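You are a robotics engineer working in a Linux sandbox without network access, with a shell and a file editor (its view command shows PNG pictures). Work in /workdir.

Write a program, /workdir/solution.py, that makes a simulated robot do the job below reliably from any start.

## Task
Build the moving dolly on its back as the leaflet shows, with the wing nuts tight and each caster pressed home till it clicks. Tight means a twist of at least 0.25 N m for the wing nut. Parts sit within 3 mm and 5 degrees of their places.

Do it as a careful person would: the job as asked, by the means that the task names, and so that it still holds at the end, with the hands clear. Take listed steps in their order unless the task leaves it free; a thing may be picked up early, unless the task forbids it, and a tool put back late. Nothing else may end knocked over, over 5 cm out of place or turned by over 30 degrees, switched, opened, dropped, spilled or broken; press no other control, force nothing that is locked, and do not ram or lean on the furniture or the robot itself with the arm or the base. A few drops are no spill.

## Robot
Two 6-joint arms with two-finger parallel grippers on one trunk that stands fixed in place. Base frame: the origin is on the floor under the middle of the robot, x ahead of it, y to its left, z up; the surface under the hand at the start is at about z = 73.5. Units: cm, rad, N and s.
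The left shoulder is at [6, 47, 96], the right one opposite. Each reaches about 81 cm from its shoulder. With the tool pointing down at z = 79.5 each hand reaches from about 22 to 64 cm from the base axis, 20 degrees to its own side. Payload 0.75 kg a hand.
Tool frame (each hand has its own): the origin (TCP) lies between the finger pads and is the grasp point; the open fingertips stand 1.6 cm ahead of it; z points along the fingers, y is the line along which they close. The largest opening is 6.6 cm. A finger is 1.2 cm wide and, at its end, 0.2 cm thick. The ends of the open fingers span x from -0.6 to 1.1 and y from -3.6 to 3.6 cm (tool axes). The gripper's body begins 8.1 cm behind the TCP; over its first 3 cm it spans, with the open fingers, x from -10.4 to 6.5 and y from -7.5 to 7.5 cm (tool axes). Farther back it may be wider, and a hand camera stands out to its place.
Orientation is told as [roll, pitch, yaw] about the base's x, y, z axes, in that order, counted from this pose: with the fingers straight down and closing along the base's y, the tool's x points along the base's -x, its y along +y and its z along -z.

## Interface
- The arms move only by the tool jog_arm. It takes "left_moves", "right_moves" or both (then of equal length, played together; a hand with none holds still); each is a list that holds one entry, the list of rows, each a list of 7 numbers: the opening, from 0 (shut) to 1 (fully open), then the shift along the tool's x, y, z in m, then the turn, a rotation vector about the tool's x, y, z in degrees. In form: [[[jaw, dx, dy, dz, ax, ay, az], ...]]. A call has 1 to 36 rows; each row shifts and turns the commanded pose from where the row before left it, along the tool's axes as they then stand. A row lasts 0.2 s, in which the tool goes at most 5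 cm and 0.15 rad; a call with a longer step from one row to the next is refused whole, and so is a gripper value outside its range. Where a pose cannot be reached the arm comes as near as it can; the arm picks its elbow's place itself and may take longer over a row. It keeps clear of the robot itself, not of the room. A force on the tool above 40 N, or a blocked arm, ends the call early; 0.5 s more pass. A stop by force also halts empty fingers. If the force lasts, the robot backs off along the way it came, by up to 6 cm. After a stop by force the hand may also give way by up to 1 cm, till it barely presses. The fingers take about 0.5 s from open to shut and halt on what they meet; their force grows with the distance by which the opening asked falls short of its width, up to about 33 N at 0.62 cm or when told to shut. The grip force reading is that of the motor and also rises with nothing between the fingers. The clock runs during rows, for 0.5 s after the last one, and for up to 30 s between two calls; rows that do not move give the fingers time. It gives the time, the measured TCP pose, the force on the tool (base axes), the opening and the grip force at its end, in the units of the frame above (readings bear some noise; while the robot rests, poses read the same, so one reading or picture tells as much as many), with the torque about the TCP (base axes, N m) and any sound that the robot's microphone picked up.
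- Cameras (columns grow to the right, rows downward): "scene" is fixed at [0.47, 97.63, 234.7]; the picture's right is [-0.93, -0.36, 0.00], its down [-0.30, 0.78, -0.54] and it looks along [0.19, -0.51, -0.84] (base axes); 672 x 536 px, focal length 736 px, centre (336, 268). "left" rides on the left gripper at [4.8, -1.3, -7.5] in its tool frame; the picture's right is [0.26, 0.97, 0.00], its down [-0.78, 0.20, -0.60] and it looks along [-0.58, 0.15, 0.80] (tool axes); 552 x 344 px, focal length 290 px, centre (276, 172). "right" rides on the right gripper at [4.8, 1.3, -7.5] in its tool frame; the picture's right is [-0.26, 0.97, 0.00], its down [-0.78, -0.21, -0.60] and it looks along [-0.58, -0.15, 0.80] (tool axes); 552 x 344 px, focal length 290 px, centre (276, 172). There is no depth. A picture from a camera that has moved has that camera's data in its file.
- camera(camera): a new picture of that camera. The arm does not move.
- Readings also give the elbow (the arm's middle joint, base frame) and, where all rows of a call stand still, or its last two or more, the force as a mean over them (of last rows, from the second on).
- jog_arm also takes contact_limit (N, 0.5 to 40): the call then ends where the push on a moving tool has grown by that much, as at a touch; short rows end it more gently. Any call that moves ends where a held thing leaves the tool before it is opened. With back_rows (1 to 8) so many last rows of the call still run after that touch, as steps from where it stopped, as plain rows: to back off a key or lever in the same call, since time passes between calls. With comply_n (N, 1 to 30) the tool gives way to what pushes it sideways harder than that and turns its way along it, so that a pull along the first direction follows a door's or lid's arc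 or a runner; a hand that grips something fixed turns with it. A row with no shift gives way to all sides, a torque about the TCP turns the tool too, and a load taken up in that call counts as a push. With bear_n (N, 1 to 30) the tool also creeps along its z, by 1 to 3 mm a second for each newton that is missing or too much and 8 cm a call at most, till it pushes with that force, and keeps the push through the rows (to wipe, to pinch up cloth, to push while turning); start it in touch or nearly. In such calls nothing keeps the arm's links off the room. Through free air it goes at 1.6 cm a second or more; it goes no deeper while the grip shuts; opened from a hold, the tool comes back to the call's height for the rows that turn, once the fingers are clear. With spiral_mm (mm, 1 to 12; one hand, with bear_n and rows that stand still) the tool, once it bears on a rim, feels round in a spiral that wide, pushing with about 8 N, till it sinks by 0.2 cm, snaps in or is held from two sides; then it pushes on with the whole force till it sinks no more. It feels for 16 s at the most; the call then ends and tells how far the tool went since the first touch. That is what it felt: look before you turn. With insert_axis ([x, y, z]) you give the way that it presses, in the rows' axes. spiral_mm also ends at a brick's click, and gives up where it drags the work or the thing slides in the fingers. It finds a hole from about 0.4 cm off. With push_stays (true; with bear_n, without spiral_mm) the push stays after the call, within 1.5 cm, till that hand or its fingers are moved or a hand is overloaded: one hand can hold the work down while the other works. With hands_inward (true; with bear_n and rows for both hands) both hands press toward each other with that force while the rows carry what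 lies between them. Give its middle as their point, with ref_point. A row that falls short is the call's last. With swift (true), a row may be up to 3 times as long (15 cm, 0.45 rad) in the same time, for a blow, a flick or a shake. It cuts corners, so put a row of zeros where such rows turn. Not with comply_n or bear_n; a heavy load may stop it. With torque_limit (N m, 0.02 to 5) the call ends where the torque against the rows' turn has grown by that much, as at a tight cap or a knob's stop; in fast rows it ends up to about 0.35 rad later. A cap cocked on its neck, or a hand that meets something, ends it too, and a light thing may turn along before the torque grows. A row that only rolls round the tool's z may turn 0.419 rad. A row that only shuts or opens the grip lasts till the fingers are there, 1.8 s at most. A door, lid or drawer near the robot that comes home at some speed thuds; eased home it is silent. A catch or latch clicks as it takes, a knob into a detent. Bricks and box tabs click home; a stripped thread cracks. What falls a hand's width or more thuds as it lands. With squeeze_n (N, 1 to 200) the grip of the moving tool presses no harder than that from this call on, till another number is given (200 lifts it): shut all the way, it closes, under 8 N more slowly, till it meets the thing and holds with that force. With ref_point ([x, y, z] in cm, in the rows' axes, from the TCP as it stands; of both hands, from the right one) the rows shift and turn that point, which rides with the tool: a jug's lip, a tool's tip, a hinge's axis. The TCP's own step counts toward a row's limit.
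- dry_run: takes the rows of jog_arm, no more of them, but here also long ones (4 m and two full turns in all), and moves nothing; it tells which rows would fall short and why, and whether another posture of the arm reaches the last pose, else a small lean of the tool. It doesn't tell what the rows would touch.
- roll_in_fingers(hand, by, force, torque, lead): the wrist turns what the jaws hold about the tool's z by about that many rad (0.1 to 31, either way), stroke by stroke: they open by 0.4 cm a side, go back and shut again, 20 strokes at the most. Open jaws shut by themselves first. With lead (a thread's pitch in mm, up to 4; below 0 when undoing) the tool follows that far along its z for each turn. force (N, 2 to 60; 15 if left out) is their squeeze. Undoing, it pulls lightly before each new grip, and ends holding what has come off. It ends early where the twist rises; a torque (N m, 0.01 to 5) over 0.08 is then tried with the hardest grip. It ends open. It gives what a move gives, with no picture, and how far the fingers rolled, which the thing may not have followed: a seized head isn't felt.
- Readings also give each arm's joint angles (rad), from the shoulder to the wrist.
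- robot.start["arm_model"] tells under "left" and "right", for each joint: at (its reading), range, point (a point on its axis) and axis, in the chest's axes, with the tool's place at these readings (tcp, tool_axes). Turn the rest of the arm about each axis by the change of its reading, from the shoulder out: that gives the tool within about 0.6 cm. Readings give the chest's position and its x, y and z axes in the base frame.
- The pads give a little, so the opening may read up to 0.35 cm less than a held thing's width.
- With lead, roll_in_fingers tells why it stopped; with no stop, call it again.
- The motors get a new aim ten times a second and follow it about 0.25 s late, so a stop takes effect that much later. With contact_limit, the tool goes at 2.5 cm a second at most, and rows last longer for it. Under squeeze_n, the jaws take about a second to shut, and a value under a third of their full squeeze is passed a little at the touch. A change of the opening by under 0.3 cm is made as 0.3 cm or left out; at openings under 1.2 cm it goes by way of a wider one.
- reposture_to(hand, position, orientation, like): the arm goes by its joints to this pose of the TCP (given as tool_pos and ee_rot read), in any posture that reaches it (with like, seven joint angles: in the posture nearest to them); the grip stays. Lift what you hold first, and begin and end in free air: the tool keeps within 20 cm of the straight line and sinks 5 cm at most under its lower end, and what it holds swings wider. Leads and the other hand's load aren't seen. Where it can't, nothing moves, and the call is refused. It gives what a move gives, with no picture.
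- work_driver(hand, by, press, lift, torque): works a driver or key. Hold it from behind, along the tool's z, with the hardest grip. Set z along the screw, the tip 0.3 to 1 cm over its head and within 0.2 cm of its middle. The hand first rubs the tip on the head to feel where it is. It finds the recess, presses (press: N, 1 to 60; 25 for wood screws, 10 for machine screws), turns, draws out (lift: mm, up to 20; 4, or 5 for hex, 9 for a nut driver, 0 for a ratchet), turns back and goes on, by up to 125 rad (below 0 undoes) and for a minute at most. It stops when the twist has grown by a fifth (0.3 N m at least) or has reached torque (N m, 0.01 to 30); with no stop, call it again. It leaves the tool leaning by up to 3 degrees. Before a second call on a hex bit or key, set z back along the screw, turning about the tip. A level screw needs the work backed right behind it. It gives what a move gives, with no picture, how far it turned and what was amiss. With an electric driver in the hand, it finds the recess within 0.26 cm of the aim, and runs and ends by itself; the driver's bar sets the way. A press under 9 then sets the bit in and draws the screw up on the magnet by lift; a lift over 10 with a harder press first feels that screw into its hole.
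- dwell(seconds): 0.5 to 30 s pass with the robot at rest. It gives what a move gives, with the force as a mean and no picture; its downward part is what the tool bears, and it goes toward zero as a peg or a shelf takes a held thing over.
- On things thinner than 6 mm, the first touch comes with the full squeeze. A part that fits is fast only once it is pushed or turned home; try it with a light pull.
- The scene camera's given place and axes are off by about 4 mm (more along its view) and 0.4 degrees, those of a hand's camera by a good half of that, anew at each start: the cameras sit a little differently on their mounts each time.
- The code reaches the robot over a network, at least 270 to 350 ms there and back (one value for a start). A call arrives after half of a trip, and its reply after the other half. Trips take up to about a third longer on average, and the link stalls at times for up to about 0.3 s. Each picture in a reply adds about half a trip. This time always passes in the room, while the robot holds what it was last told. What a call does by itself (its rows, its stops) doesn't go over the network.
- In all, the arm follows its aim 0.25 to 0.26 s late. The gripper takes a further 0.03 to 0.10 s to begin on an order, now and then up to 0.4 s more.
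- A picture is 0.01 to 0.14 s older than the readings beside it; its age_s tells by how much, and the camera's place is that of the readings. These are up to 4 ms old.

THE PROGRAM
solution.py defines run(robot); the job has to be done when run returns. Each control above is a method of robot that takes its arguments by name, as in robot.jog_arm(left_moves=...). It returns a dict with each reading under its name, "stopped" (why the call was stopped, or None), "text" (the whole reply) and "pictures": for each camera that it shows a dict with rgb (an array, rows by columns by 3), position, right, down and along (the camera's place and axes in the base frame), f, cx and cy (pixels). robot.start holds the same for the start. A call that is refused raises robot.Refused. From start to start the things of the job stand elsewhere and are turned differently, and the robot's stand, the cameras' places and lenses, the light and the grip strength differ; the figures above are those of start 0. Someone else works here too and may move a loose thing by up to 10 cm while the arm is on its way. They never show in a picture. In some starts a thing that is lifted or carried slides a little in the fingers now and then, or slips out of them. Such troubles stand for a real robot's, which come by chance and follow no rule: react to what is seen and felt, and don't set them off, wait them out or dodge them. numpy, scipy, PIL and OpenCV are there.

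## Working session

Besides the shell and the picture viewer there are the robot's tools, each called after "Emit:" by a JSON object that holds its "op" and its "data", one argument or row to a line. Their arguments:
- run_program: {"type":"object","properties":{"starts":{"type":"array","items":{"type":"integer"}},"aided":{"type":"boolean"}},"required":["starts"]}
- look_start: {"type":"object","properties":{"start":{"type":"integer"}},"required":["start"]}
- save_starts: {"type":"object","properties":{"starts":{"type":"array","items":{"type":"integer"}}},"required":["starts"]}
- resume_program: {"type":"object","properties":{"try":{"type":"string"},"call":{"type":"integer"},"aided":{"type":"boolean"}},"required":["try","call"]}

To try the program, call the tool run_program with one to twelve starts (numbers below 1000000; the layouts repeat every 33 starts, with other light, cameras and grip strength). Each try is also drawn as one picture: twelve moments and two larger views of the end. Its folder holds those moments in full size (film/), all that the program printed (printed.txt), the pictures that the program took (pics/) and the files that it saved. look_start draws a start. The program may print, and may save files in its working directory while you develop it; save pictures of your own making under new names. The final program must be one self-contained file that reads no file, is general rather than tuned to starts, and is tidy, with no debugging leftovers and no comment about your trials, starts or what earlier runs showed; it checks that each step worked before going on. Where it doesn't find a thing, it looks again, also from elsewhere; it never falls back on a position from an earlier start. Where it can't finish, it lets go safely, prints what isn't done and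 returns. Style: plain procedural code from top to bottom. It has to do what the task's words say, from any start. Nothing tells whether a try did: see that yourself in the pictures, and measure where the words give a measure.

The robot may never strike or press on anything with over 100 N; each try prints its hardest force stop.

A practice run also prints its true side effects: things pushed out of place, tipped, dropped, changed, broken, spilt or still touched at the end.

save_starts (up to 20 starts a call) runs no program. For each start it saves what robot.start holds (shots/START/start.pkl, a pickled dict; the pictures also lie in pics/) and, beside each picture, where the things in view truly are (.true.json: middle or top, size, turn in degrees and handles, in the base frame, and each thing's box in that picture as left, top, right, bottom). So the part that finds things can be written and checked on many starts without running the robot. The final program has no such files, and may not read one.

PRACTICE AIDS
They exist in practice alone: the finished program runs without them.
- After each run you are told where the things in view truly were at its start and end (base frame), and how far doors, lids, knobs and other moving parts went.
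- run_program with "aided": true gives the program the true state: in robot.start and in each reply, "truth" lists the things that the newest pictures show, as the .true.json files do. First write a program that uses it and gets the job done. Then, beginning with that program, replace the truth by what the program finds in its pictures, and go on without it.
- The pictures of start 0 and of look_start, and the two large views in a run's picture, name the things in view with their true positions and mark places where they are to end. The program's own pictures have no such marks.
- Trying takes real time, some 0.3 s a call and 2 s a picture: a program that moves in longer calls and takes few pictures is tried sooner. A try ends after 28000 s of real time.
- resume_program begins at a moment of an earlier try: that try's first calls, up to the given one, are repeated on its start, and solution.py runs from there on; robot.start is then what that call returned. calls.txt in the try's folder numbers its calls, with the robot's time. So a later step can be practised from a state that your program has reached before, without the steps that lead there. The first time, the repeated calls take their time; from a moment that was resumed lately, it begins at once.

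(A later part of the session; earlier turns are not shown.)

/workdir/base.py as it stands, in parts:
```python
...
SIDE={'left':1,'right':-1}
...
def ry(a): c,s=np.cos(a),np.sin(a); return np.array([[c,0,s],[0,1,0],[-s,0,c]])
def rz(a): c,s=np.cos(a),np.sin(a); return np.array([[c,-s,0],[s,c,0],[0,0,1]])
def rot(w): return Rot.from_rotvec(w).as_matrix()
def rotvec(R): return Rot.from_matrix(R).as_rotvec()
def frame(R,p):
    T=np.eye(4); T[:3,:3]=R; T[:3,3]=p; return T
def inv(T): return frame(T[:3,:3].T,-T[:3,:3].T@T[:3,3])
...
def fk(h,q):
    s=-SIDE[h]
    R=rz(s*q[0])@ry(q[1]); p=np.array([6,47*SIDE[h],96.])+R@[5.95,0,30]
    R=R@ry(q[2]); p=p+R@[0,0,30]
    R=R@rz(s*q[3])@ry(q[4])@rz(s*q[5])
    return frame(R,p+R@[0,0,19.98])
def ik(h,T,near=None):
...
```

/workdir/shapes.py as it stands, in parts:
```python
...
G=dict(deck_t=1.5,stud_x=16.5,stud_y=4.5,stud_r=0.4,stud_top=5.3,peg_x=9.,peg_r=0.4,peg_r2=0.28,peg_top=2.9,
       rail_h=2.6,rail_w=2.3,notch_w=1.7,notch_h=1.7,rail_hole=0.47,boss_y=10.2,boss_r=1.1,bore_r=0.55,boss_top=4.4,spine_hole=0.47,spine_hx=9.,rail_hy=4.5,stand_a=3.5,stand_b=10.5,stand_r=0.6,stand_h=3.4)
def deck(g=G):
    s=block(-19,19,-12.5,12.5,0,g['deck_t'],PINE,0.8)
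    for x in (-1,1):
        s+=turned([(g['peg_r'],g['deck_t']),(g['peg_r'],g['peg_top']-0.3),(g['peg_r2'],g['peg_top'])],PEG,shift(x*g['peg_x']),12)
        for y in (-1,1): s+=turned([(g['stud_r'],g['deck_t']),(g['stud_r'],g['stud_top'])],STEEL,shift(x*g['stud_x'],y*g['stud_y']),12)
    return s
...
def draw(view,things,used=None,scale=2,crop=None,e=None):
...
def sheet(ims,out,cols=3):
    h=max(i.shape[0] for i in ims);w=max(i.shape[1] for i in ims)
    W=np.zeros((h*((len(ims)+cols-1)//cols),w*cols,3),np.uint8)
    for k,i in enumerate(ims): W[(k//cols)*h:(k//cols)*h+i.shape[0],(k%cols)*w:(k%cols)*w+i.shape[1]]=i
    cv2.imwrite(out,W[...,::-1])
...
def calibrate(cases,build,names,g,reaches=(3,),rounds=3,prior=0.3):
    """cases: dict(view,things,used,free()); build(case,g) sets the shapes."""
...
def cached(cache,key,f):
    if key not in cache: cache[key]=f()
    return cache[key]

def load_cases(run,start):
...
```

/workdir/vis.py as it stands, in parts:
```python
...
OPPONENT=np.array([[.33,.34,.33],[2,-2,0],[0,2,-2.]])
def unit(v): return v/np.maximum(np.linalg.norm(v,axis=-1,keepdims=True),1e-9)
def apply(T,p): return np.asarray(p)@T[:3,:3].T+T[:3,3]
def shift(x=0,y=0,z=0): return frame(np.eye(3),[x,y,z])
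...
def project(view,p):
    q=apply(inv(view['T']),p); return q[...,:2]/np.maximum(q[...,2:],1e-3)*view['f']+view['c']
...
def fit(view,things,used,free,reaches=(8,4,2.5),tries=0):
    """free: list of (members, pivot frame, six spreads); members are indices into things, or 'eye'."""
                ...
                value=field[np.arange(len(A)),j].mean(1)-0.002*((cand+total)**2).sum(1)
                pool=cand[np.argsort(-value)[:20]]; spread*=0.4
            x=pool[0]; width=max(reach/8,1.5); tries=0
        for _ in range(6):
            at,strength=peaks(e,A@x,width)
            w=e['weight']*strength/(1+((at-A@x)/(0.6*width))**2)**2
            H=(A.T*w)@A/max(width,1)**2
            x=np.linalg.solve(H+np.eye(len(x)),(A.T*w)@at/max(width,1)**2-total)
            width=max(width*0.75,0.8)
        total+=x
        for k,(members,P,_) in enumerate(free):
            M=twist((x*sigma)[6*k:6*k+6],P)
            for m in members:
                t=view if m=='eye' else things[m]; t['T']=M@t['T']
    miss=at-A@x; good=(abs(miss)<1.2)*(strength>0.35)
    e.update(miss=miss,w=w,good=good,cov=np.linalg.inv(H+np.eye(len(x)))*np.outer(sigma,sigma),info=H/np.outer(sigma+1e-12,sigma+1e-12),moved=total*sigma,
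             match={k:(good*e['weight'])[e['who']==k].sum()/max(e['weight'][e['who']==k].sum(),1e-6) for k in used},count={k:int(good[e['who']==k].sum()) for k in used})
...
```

View /workdir/v/m.png

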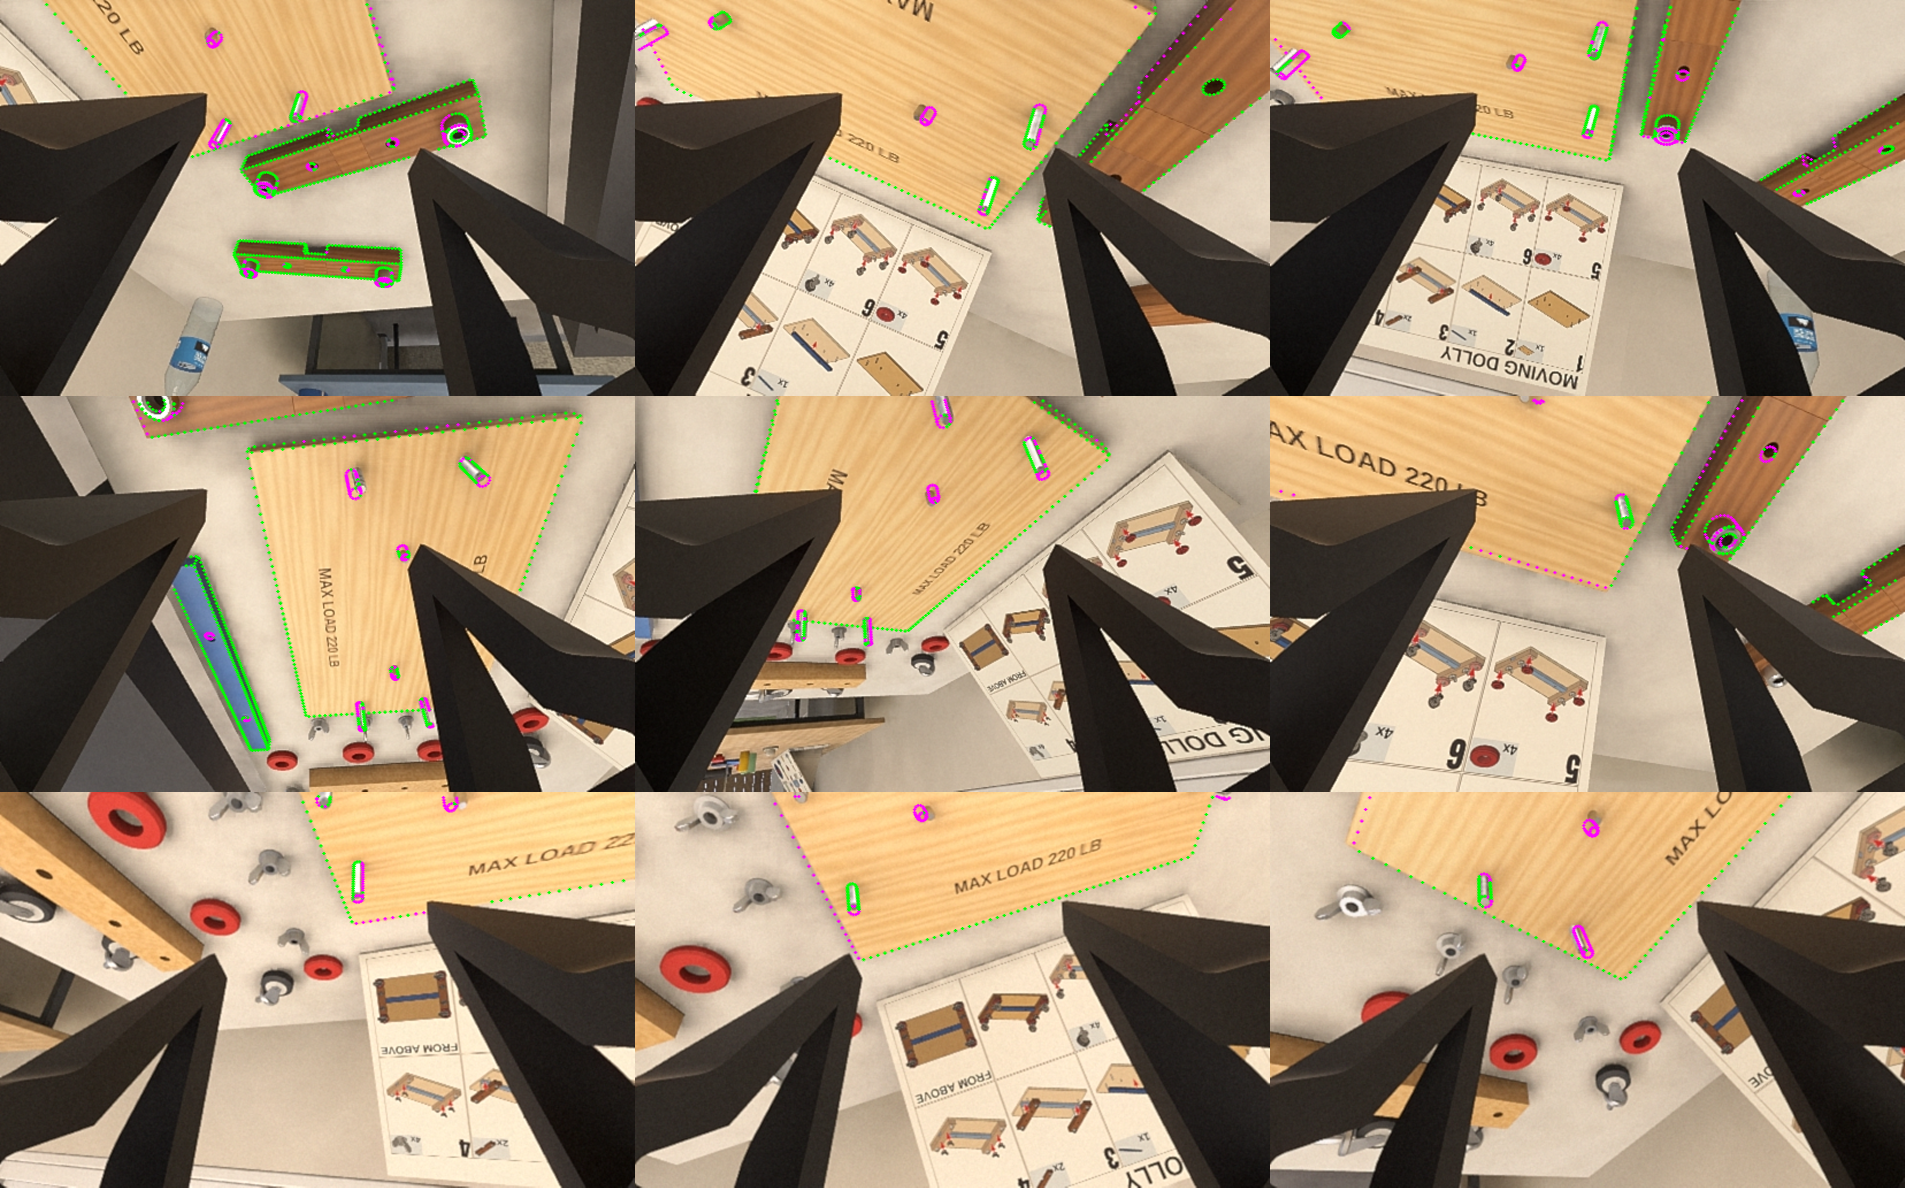

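```bash
cd /workdir && sed -i 's/width=max(width\*0.75,0.8)/width=max(width*0.75,FLOOR[0])/; s/^def unit(v)/FLOOR=[0.8]\ndef unit(v)/' vis.py && cat > c3.py <<'E'
from shapes import *
import vis
np.set_printoptions(precision=2,suppress=True,linewidth=170)
MK={'dolly deck':deck,'dolly rail':rail,'dolly spine':spine,'caster stand':stand}
cases=pickle.load(open('c2.pkl','rb'))
def reset(c):
    for t,T in zip(c['things'][:c['n']],c['T1']): t['T']=T.copy()
for c in cases:
    c['free']=lambda c:[(['eye',c['n'],c['n']+1],c['read'],[.6]*3+[.05]*3)]+[([k],c['things'][k]['T'],[.08,.08,0,0,0,.008]) for k in range(c['n']) if c['names'][k]!='dolly deck']
    c['reset']=reset
build=lambda c,g,cache,n:[cached(cache,(n,m),lambda:MK[m](g)) for m in c['names']]
names=['deck_t','stud_x','stud_y','stud_r','peg_x','peg_r','peg_top','rail_h','rail_w','notch_w','notch_h','rail_hole','boss_y','boss_r','bore_r','boss_top','spine_hole','spine_hx','rail_hy','stand_a','stand_b','stand_r','stud_top']
G.update(peg_x=8.5,spine_hx=8.5,boss_y=10.)
for fl,reach in ((4,10),(2,6),(1,3)):
    vis.FLOOR[0]=fl
    calibrate(cases,build,names,G,(reach,),4)
pickle.dump([{k:v for k,v in c.items() if k not in('free','reset')} for c in cases],open('c3.pkl','wb'))
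sheet([draw(c['view'],c['things'],scale=1.75,e=c['e']) for c in [cases[3],cases[15],cases[9],cases[41]]],'v/m.png',2)
E
time python3 c3.py
```

```text
0 good 0.696 step 0.221
1 good 0.854 step 0.136
2 good 0.906 step 0.164
3 good 0.912 step 0.145
{'deck_t': (1.715, 0.011), 'stud_x': (16.644, 0.004), 'stud_y': (4.214, 0.003), 'stud_r': (0.333, 0.002), 'peg_x': (8.518, 0.005), 'peg_r': (0.364, 0.003), 'peg_top': (2.971, 0.014), 'rail_h': (2.666, 0.008), 'rail_w': (2.277, 0.003), 'notch_w': (1.728, 0.011), 'notch_h': (1.427, 0.019), 'rail_hole': (0.41, 0.005), 'boss_y': (10.332, 0.006), 'boss_r': (1.088, 0.003), 'bore_r': (0.533, 0.005), 'boss_top': (4.081, 0.008), 'spine_hole': (0.345, 0.007), 'spine_hx': (8.535, 0.015), 'rail_hy': (4.215, 0.007), 'stand_a': (3.712, 0.03), 'stand_b': (11.067, 0.044), 'stand_r': (0.554, 0.017), 'stud_top': (5.055, 0.013)}
0 good 0.929 step 0.061
1 good 0.928 step 0.034
2 good 0.928 step 0.011
3 good 0.928 step 0.004
{'deck_t': (1.728, 0.012), 'stud_x': (16.648, 0.004), 'stud_y': (4.209, 0.004), 'stud_r': (0.331, 0.002), 'peg_x': (8.521, 0.006), 'peg_r': (0.366, 0.004), 'peg_top': (2.978, 0.015), 'rail_h': (2.67, 0.008), 'rail_w': (2.277, 0.003), 'notch_w': (1.733, 0.012), 'notch_h': (1.402, 0.022), 'rail_hole': (0.406, 0.005), 'boss_y': (10.331, 0.006), 'boss_r': (1.095, 0.003), 'bore_r': (0.523, 0.006), 'boss_top': (4.095, 0.009), 'spine_hole': (0.342, 0.008), 'spine_hx': (8.533, 0.016), 'rail_hy': (4.215, 0.008), 'stand_a': (3.719, 0.03), 'stand_b': (11.177, 0.041), 'stand_r': (0.549, 0.017), 'stud_top': (5.069, 0.015)}
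0 good 0.927 step 0.006
1 good 0.925 step 0.004
2 good 0.924 step 0.004
3 good 0.924 step 0.003
{'deck_t': (1.733, 0.013), 'stud_x': (16.65, 0.005), 'stud_y': (4.205, 0.004), 'stud_r': (0.327, 0.002), 'peg_x': (8.524, 0.006), 'peg_r': (0.365, 0.004), 'peg_top': (2.976, 0.017), 'rail_h': (2.669, 0.009), 'rail_w': (2.276, 0.004), 'notch_w': (1.735, 0.013), 'notch_h': (1.394, 0.028), 'rail_hole': (0.402, 0.006), 'boss_y': (10.326, 0.007), 'boss_r': (1.1, 0.004), 'bore_r': (0.516, 0.007), 'boss_top': (4.095, 0.01), 'spine_hole': (0.342, 0.01), 'spine_hx': (8.521, 0.018), 'rail_hy': (4.213, 0.009), 'stand_a': (3.707, 0.032), 'stand_b': (11.172, 0.045), 'stand_r': (0.543, 0.019), 'stud_top': (5.082, 0.017)}
real	0m23.622s
user	0m23.526s
sys	0m0.296s
```

View /workdir/v/m.png

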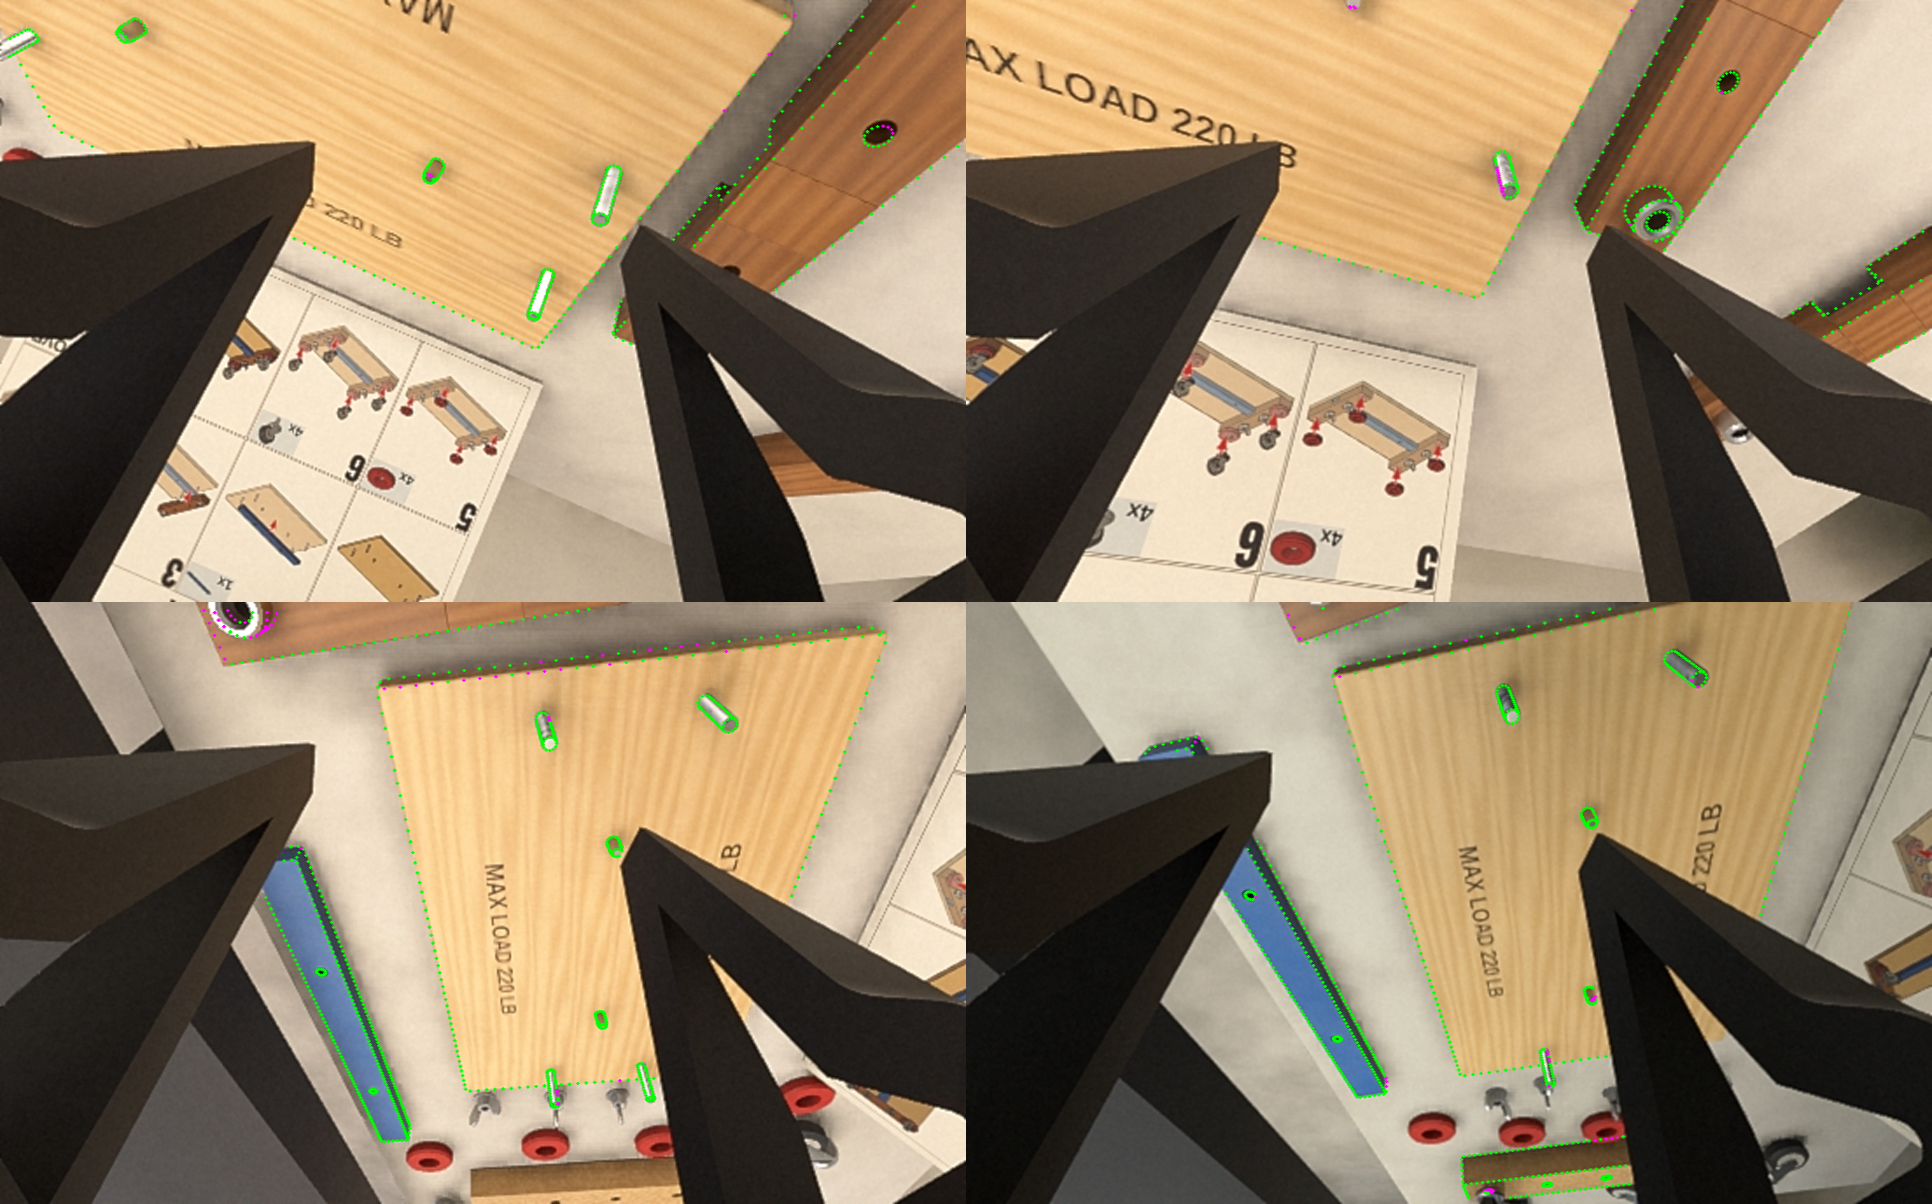

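```bash
cd /workdir && cat > c4.py <<'E'
from shapes import *
np.set_printoptions(precision=3,suppress=True,linewidth=170)
MK={'dolly deck':deck,'dolly rail':rail,'dolly spine':spine,'caster stand':stand}
cases=pickle.load(open('c3.pkl','rb'))
G.update(deck_t=1.8,stud_x=16.65,stud_y=4.2,stud_r=0.33,peg_x=8.5,peg_r=0.36,peg_top=3.05,rail_h=2.8,rail_w=2.3,notch_w=1.73,notch_h=1.6,rail_hole=0.4,boss_y=10.3,boss_r=1.1,bore_r=0.52,boss_top=4.4,spine_hole=0.36,spine_hx=8.5,rail_hy=4.2,stand_a=3.7,stand_b=11.1,stand_r=0.55,stud_top=5.3)
SH={m:MK[m]() for m in MK}
for st in (2,22):
  for h in SIDE:
    cs=[c for c in cases if c['start']==st and c['h']==h]
    for it in range(5):
      HH=np.eye(4)*1e-3;bb=np.zeros(4);gd=[]
      for c in cs:
        for t,m in zip(c['things'],c['names']): t['shape']=SH[m]
        free=[(['eye',c['n'],c['n']+1],c['read'],[.6]*3+[.05]*3)]+[([k],c['things'][k]['T'],[.08,.08,0,0,0,.008]) for k in range(c['n']) if c['names'][k]!='dolly deck']
        e=fit(c['view'],c['things'],c['used'],free,(6,3)); v=c['view']
        d=(e['px']-v['c']); r2=((d/290)**2).sum(1)
        B=np.c_[(d*e['n']).sum(1)/v['f'],e['n'],(d*e['n']).sum(1)*r2/100]
        A=np.hstack([(np.isin(e['who'],[m for m in mem if m!='eye']).astype(float)-('eye' in mem))[:,None]*np.c_[e['pull']@P[:3,:3],np.cross(e['X']-P[:3,3],e['pull'])@P[:3,:3]]*np.array(sg) for mem,P,sg in free])
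        w=e['w']; Haa=(A.T*w)@A+np.eye(A.shape[1]); Hab=(A.T*w)@B; K=Hab.T@np.linalg.inv(Haa)
        HH+=(B.T*w)@B-K@Hab; bb+=(B.T*w)@e['miss']-K@((A.T*w)@e['miss']); gd.append(e['good'].mean())
      d4=np.linalg.solve(HH,bb); d=np.linalg.solve(HH[:3,:3],bb[:3])
      for c in cs: c['view']['f']+=d[0]; c['view']['c']=c['view']['c']+d[1:3]
    print(st,h,v['f'],v['c'],'good',np.mean(gd),d4,np.sqrt(np.diag(np.linalg.inv(HH))))
E
python3 c4.py
```

```text
2 left 291.3360123582981 [275.208 175.539] good 0.927527145700545 [ 0.126 -0.03   0.545 -0.029] [0.754 0.417 0.836 0.168]
2 right 290.6186544509508 [276.288 174.17 ] good 0.9029575208247821 [ 0.209  0.114  0.449 -0.035] [0.973 0.539 1.062 0.205]
22 left 291.6918037866916 [275.989 176.18 ] good 0.9133231710716698 [ 0.198  0.051  0.695 -0.08 ] [0.669 0.386 0.781 0.154]
22 right 291.0237060887507 [276.814 174.173] good 0.9110908752213993 [ 0.314  0.235  0.577 -0.133] [0.964 0.548 1.08  0.196]
```

```bash
cd /workdir && python3 - <<'E'
s=open('shapes.py').read()
s=s.replace("def deck(g=G)","G.update(deck_t=1.74,stud_x=16.65,stud_y=4.2,stud_r=0.33,peg_x=8.52,peg_r=0.365,peg_top=2.98,rail_h=2.67,rail_w=2.28,notch_w=1.73,notch_h=1.5,rail_hole=0.4,boss_y=10.32,boss_r=1.1,bore_r=0.52,boss_top=4.1,spine_hole=0.35,spine_hx=8.52,rail_hy=4.2,stand_a=3.7,stand_b=11.15,stand_r=0.55,stud_top=5.09)\ndef deck(g=G)")
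open('shapes.py','w').write(s)
E
cat > c5.py <<'E'
from shapes import *
from scipy.optimize import least_squares
np.set_printoptions(precision=2,suppress=True,linewidth=190)
cases=pickle.load(open('c3.pkl','rb'))
for st in (2,22):
  for h in SIDE:
    cs=[c for c in cases if c['start']==st and c['h']==h]
    print(st,h)
    for c in cs[:16 if st==2 else 0]:
        T=c['view']['T']@inv(c['mount']); R=c['read']
        w=rotvec(R[:3,:3].T@T[:3,:3])
        sd=np.sqrt(np.diag(c['e']['cov']))[:6]
        # joint-space equivalent
        qt=ik(h,T,c['q']); qr=ik(h,R,c['q'])
        print(c['q'],'dp',T[:3,3]-R[:3,3],'w',np.degrees(R[:3,:3]@w),'dq',np.degrees(qt-qr),'sd',round(sd[:3].max(),2),round(np.degrees(sd[3:].max()),2))
E
python3 c5.py
```

```text
2 left
[ 1.09  0.34  1.44 -0.21  1.34  2.  ] dp [ 0.04  0.41 -0.02] w [ 1.12 -0.17  1.25] dq [ 0.02  0.14 -0.09 -0.66  1.14  1.2 ] sd 0.08 0.16
[ 0.97  0.34  1.66 -0.    0.95 -0.85] dp [ 0.09  0.31 -0.1 ] w [1.12 0.57 1.26] dq [-0.15  0.39 -0.58 -0.44  1.43  1.31] sd 0.06 0.16
[ 0.72 -0.06  2.3   0.25  0.42  0.04] dp [-0.2   0.09 -0.45] w [0.35 1.09 0.56] dq [0.03 0.56 0.06 0.11 0.36 0.67] sd 0.06 0.15
[ 1.01  0.14  2.04 -0.29  0.57  1.26] dp [ 0.12  0.23 -0.29] w [0.97 0.13 1.38] dq [ 0.15  0.58 -0.36 -1.33  1.09  2.23] sd 0.05 0.14
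[ 0.8   0.43  1.42 -0.04  1.45 -1.2 ] dp [0.02 0.32 0.08] w [1.36 0.41 1.5 ] dq [-0.12  0.47 -0.75 -0.39  1.61  1.44] sd 0.05 0.14
[ 0.63 -0.02  2.    0.21  1.01 -1.11] dp [-0.1   0.31 -0.1 ] w [0.84 1.26 0.89] dq [-0.28  0.37 -0.38 -0.23  1.38  0.99] sd 0.06 0.13
[ 0.97 -0.12  2.11 -0.29  0.78  0.95] dp [ 0.17  0.35 -0.26] w [0.87 0.25 1.31] dq [-0.17  0.46 -0.14 -0.73  0.85  1.35] sd 0.09 0.19
[ 0.81  0.34  1.47 -0.08  1.21 -0.1 ] dp [-0.07  0.31 -0.09] w [1.07 0.37 1.46] dq [ 0.08  0.26 -0.28 -0.66  1.18  1.61] sd 0.11 0.28
[ 1.22  0.06  1.99 -0.4   0.8   1.76] dp [ 0.27  0.34 -0.18] w [ 0.81 -0.22  1.46] dq [-0.1   0.37 -0.14 -0.9   0.99  1.57] sd 0.06 0.11
[ 0.7   0.15  1.77  0.04  1.16 -1.26] dp [-0.09  0.35 -0.06] w [1.06 0.77 1.28] dq [-0.12  0.25 -0.29 -0.42  1.27  1.34] sd 0.05 0.14
[0.77 0.58 1.13 0.22 1.55 1.84] dp [-0.12  0.22 -0.01] w [1.67 0.68 0.47] dq [ 0.17  0.67 -1.11 -0.63  1.88  1.15] sd 0.07 0.2
[0.92 0.2  1.79 0.   1.03 1.11] dp [-0.03  0.39 -0.16] w [1.18 0.3  0.86] dq [-0.02  0.19 -0.02 -0.66  0.97  1.1 ] sd 0.06 0.16
[ 0.82 -0.02  2.15 -0.17  0.53 -0.34] dp [-0.07  0.3  -0.2 ] w [0.82 0.72 1.38] dq [ 0.14  0.22 -0.2  -1.02  1.28  2.12] sd 0.06 0.15
[ 0.97  0.3   1.95 -0.58  0.63  1.96] dp [ 0.25  0.42 -0.2 ] w [ 0.68 -0.47  1.16] dq [-0.11  0.34  0.08 -1.49  0.63  1.93] sd 0.05 0.13
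[ 1.01  0.59  1.35 -0.06  1.35 -1.41] dp [0.   0.32 0.72] w [ 2.01 -1.15  1.37] dq [ 0.53 -0.18 -0.93 -1.72  2.39  2.37] sd 0.15 0.41
[ 0.76  0.62  1.17 -0.04  1.34  0.85] dp [ 0.01  0.34 -0.21] w [1.31 0.44 1.11] dq [-0.04  0.58 -0.6  -0.65  1.29  1.16] sd 0.1 0.3
2 right
[ 0.94  0.6   1.28 -0.07  1.22  1.49] dp [-0.17 -0.08  0.13] w [0.49 0.83 3.01] dq [-0.32 -0.5   0.57  1.15 -0.21 -3.68] sd 0.08 0.28
[ 0.79  0.4   1.7  -0.09  1.    0.53] dp [ 0.08 -0.16 -0.5 ] w [ 0.68 -0.31  2.73] dq [-0.41 -0.12  1.32  0.38 -2.15 -3.18] sd 0.15 0.33
[ 1.08  0.29  1.7  -0.54  1.19  1.41] dp [-0.17 -0.24  0.01] w [-0.61  1.54  2.28] dq [-0.43 -0.62  0.52  1.19 -0.32 -3.45] sd 0.13 0.32
[ 1.    0.29  1.58 -0.07  1.21 -0.07] dp [-0.19 -0.1   0.24] w [0.34 1.   2.53] dq [-0.41 -0.41  0.09  1.29  0.4  -3.35] sd 0.06 0.12
[ 0.95 -0.02  2.08 -0.41  0.69  0.55] dp [-0.17 -0.38 -0.05] w [-0.54 -0.02  2.26] dq [-0.54 -0.79  1.01  1.05 -0.7  -3.47] sd 0.08 0.19
[ 0.83  0.28  1.52 -0.04  1.05  0.84] dp [-0.19 -0.22  0.03] w [ 0.34 -0.1   2.89] dq [-0.48 -0.79  1.16  1.31 -0.78 -3.82] sd 0.12 0.3
[ 1.12  0.58  1.46 -0.48  1.18  1.42] dp [-0.32 -0.25  0.1 ] w [-0.42  1.47  2.65] dq [-0.19 -0.99  1.22  1.02 -0.72 -3.32] sd 0.08 0.3
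[ 0.97  0.64  1.08 -0.07  1.59 -1.5 ] dp [0.2  0.04 0.16] w [0.62 2.44 2.93] dq [-0.85  0.9  -1.89  1.69  1.64 -4.16] sd 0.11 0.29
[ 0.89  0.36  1.53 -0.18  1.04  1.67] dp [-0.15 -0.14  0.09] w [0.02 0.4  2.8 ] dq [-0.38 -0.57  0.64  1.14 -0.38 -3.6 ] sd 0.1 0.3
[ 0.67 -0.05  2.15  0.25  0.66  0.08] dp [-0.04 -0.22  0.19] w [ 0.22 -0.47  2.43] dq [-0.82 -0.48  0.27  1.74  0.43 -4.43] sd 0.08 0.16
[ 0.71  0.13  1.87  0.28  0.98 -1.66] dp [ 0.11 -0.17  0.28] w [0.85 0.16 2.43] dq [-0.91 -0.08 -0.29  1.4   0.91 -3.85] sd 0.05 0.11
[ 0.75  0.76  0.95  0.01  1.47 -0.05] dp [-0.13 -0.01 -0.13] w [0.63 0.23 2.74] dq [-0.11 -0.46  1.1   0.52 -0.87 -2.93] sd 0.1 0.36
[ 0.77  0.57  1.21  0.03  1.27 -1.26] dp [ 0.01 -0.27  0.15] w [0.72 0.72 2.74] dq [-0.74 -0.35  0.34  1.41  0.18 -3.77] sd 0.05 0.12
[ 0.59  0.61  1.28  0.13  1.4  -0.18] dp [ 0.09 -0.17  0.18] w [1.75 0.79 2.9 ] dq [-0.78 -0.04 -0.15  1.31  0.46 -4.13] sd 0.05 0.2
[ 0.67  0.22  1.75  0.26  0.81 -0.04] dp [-0.01 -0.15  0.1 ] w [ 0.48 -0.7   2.68] dq [-0.64 -0.31  0.48  1.75 -0.14 -4.45] sd 0.07 0.17
[ 0.86  0.98  0.65 -0.07  1.74 -0.8 ] dp [-0.07 -0.23  0.18] w [1.13 1.67 3.05] dq [-0.54 -0.87  1.29  1.18 -0.39 -3.72] sd 0.04 0.14
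22 left
22 right
```

```bash
cd /workdir && cat > c6.py <<'E'
from shapes import *
from scipy.optimize import least_squares
np.set_printoptions(precision=2,suppress=True,linewidth=190)
cases=pickle.load(open('c3.pkl','rb'))
def grav(h,q):
    # joint torques (N m) from rough link masses
    def U(q):
        s=-SIDE[h]; R=ry(q[1]); e=R@[5.95,0,30]; R=R@ry(q[2]); w=e+R@[0,0,30]; R=R@rz(s*q[3])@ry(q[4])@rz(s*q[5])
        return 0.0981*(0.8*e[2]*.7+0.75*(e[2]+w[2])/2+0.45*w[2]+0.5*(w+R@[-1,0,9])[2])
    return np.array([-(U(q+1e-4*np.eye(6)[j])-U(q))/1e-4 for j in range(6)])
for st in (2,22):
  log=pickle.load(open(f'runs/005_start{st}/log.pkl','rb'))
  for h in SIDE:
    cs=[c for c in cases if c['start']==st and c['h']==h]
    for c in cs:
        mv=[e for e in log if e['kind']=='move' and e['r']['time']==c['at']['time']][0]
        c['qr']=ik(h,c['read'],c['q']); c['lag']=mv['qc']-c['qr']; c['g']=grav(h,c['q'])
        C=c['e']['cov'][:6,:6]+np.diag([.02]*3+[.001]*3)**2; c['W']=np.linalg.cholesky(np.linalg.inv(C)).T
        c['true']=c['view']['T']@inv(c['mount'])
    def model(p,c):
        q=c['qr']+p[:6]+p[9:15]*c['g']*0.01+p[15:21]*np.tanh(c['lag']/0.004)
        T=shift(*p[6:9])@fk(h,q)@frame(rot(p[21:24]),p[24:27]); return T
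    def err(p,c):
        D=inv(model(p,c))@c['true']; return np.r_[D[:3,3],rotvec(D[:3,:3])]
    for name,on in (('offs',np.r_[[1]*9,[0]*12,[0]*6]),('offs+tool',np.r_[[1]*9,[0]*12,[1]*6]),('+grav',np.r_[[1]*15,[0]*6,[1]*6]),('+back',np.ones(27))):
        sg=np.r_[[.03]*6,[1]*3,[1]*6,[.01]*6,[.004]*3,[.06]*3]*on
        r=least_squares(lambda x:np.r_[np.concatenate([c['W']@err(x*sg,c) for c in cs]),x],np.zeros(27),loss='soft_l1')
        p=r.x*sg; E=np.array([err(p,c) for c in cs]); E[:,3:]*=57.3
        print(st,h,name,'cost',round(r.cost,1),'med',np.median(abs(E),0),'off',np.degrees(p[:6]),p[6:9],'g',p[9:15],'b',np.degrees(p[15:21]))
E
python3 c6.py
```

```text
2 left offs cost 51.4 med [0.04 0.04 0.06 0.12 0.11 0.16] off [-0.08 -0.26 -0.01 -0.51  1.52  1.35] [ 0.16 -0.21 -0.24] g [0. 0. 0. 0. 0. 0.] b [0. 0. 0. 0. 0. 0.]
2 left offs+tool cost 43.9 med [0.04 0.04 0.05 0.12 0.04 0.16] off [-0.04 -0.23 -0.04 -0.5   1.54  1.34] [ 0.2  -0.19 -0.23] g [ 0. -0. -0.  0.  0. -0.] b [ 0. -0. -0.  0. -0.  0.]
2 left +grav cost 42.4 med [0.04 0.05 0.05 0.1  0.05 0.14] off [-0.01 -0.24  0.18 -0.48  1.6   1.35] [ 0.22 -0.17 -0.28] g [ 0.    0.   -0.13 -0.78 -0.41 -0.18] b [-0. -0. -0.  0.  0.  0.]
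2 left +back cost 41.6 med [0.04 0.05 0.04 0.11 0.06 0.14] off [-0.01 -0.25  0.14 -0.48  1.61  1.37] [ 0.22 -0.17 -0.28] g [ 0.    0.   -0.11 -0.99 -0.47 -0.21] b [ 0.   -0.    0.02  0.01  0.01 -0.02]
2 right offs cost 70.9 med [0.09 0.05 0.07 0.17 0.11 0.15] off [ 0.16 -0.16 -0.01  1.15  0.08 -3.02] [ 0.26 -0.46 -0.  ] g [0. 0. 0. 0. 0. 0.] b [0. 0. 0. 0. 0. 0.]
2 right offs+tool cost 51.7 med [0.06 0.04 0.06 0.1  0.11 0.11] off [ 0.01  0.01 -0.25  1.12  0.26 -3.18] [ 0.21 -0.37 -0.05] g [ 0. -0.  0.  0. -0. -0.] b [ 0.  0.  0. -0.  0. -0.]
2 right +grav cost 48.8 med [0.06 0.04 0.05 0.07 0.11 0.12] off [ 0.01  0.41 -0.18  1.13  0.21 -3.16] [ 0.14 -0.45  0.08] g [-0.   -0.03 -0.14 -0.12  0.83 -0.22] b [-0.  0.  0.  0.  0.  0.]
2 right +back cost 47.1 med [0.06 0.04 0.05 0.07 0.1  0.11] off [ 0.03  0.36 -0.23  1.15  0.25 -3.15] [ 0.18 -0.46  0.05] g [ 0.   -0.03 -0.11  0.14  0.76 -0.2 ] b [-0.02  0.02  0.03 -0.01  0.01 -0.03]
22 left offs cost 69.2 med [0.05 0.04 0.09 0.19 0.1  0.09] off [-0.06 -0.14 -0.11  0.5  -0.86 -3.54] [-0.49  0.18 -0.22] g [0. 0. 0. 0. 0. 0.] b [0. 0. 0. 0. 0. 0.]
22 left offs+tool cost 33.8 med [0.02 0.04 0.07 0.11 0.06 0.09] off [-0.17 -0.05 -0.31  0.54 -0.71 -3.6 ] [-0.52  0.15 -0.2 ] g [ 0.  0. -0.  0. -0. -0.] b [-0.  0. -0.  0. -0. -0.]
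22 left +grav cost 31.3 med [0.02 0.03 0.05 0.1  0.08 0.07] off [-0.16  0.3  -0.38  0.54 -0.65 -3.6 ] [-0.57  0.21 -0.21] g [ 0.   -0.04 -0.07 -0.7  -0.38 -0.09] b [-0.  0. -0. -0. -0.  0.]
22 left +back cost 30.3 med [0.02 0.03 0.05 0.09 0.08 0.06] off [-0.17  0.18 -0.23  0.52 -0.6  -3.58] [-0.56  0.2  -0.25] g [-0.   -0.03 -0.14 -0.52 -0.22 -0.12] b [ 0.02 -0.01 -0.01 -0.03 -0.01 -0.05]
22 right offs cost 45.5 med [0.07 0.04 0.07 0.13 0.15 0.09] off [0.09 0.03 0.09 0.06 0.11 0.96] [ 0.13 -0.11  0.02] g [0. 0. 0. 0. 0. 0.] b [0. 0. 0. 0. 0. 0.]
22 right offs+tool cost 35.2 med [0.08 0.04 0.07 0.13 0.18 0.1 ] off [ 0.03  0.1  -0.11  0.09  0.25  0.89] [ 0.12 -0.13 -0.01] g [-0.  0.  0.  0. -0. -0.] b [-0.  0.  0. -0.  0.  0.]
22 right +grav cost 34.1 med [0.08 0.04 0.07 0.12 0.19 0.1 ] off [0.06 0.19 0.14 0.08 0.29 0.92] [ 0.13 -0.16  0.02] g [-0.   -0.01 -0.15  0.41  0.21 -0.  ] b [ 0.  0. -0.  0.  0. -0.]
22 right +back cost 33.0 med [0.08 0.04 0.07 0.13 0.19 0.1 ] off [ 0.02  0.18  0.04 -0.05  0.25  0.88] [ 0.11 -0.13  0.04] g [-0.   -0.   -0.09  0.53  0.3  -0.01] b [-0.02 -0.01 -0.01  0.13  0.01 -0.02]
```

```bash
cd /workdir && cat > c7.py <<'E'
from shapes import *
ims=[]
for st in (2,22):
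    cs,tr=load_cases('005',st)
    cs=[c for c in cs if c['h']=='right'][16:]
    for c in cs[:18]:
        v=c['view']; tip=apply(c['read'],[0,0,5.5])
        t=min([t for t in tr if t['name'] in('stem caster','wing nut')],key=lambda t:np.linalg.norm(np.array(t['centre'])-tip))
        p=project(v,np.array(t['centre'])); r=90 if t['name']=='stem caster' else 45
        im=cv2.getRectSubPix(v['rgb'],(2*r,2*r),(float(p[0]),float(max(p[1],r-10)))); ims.append(cv2.resize(im,(325,325),interpolation=cv2.INTER_CUBIC))
sheet(ims[:8]+ims[18:22]+ims[10:16]+ims[28:34],'v/m.png',6)
E
python3 c7.py
```

```text
(no output)
```

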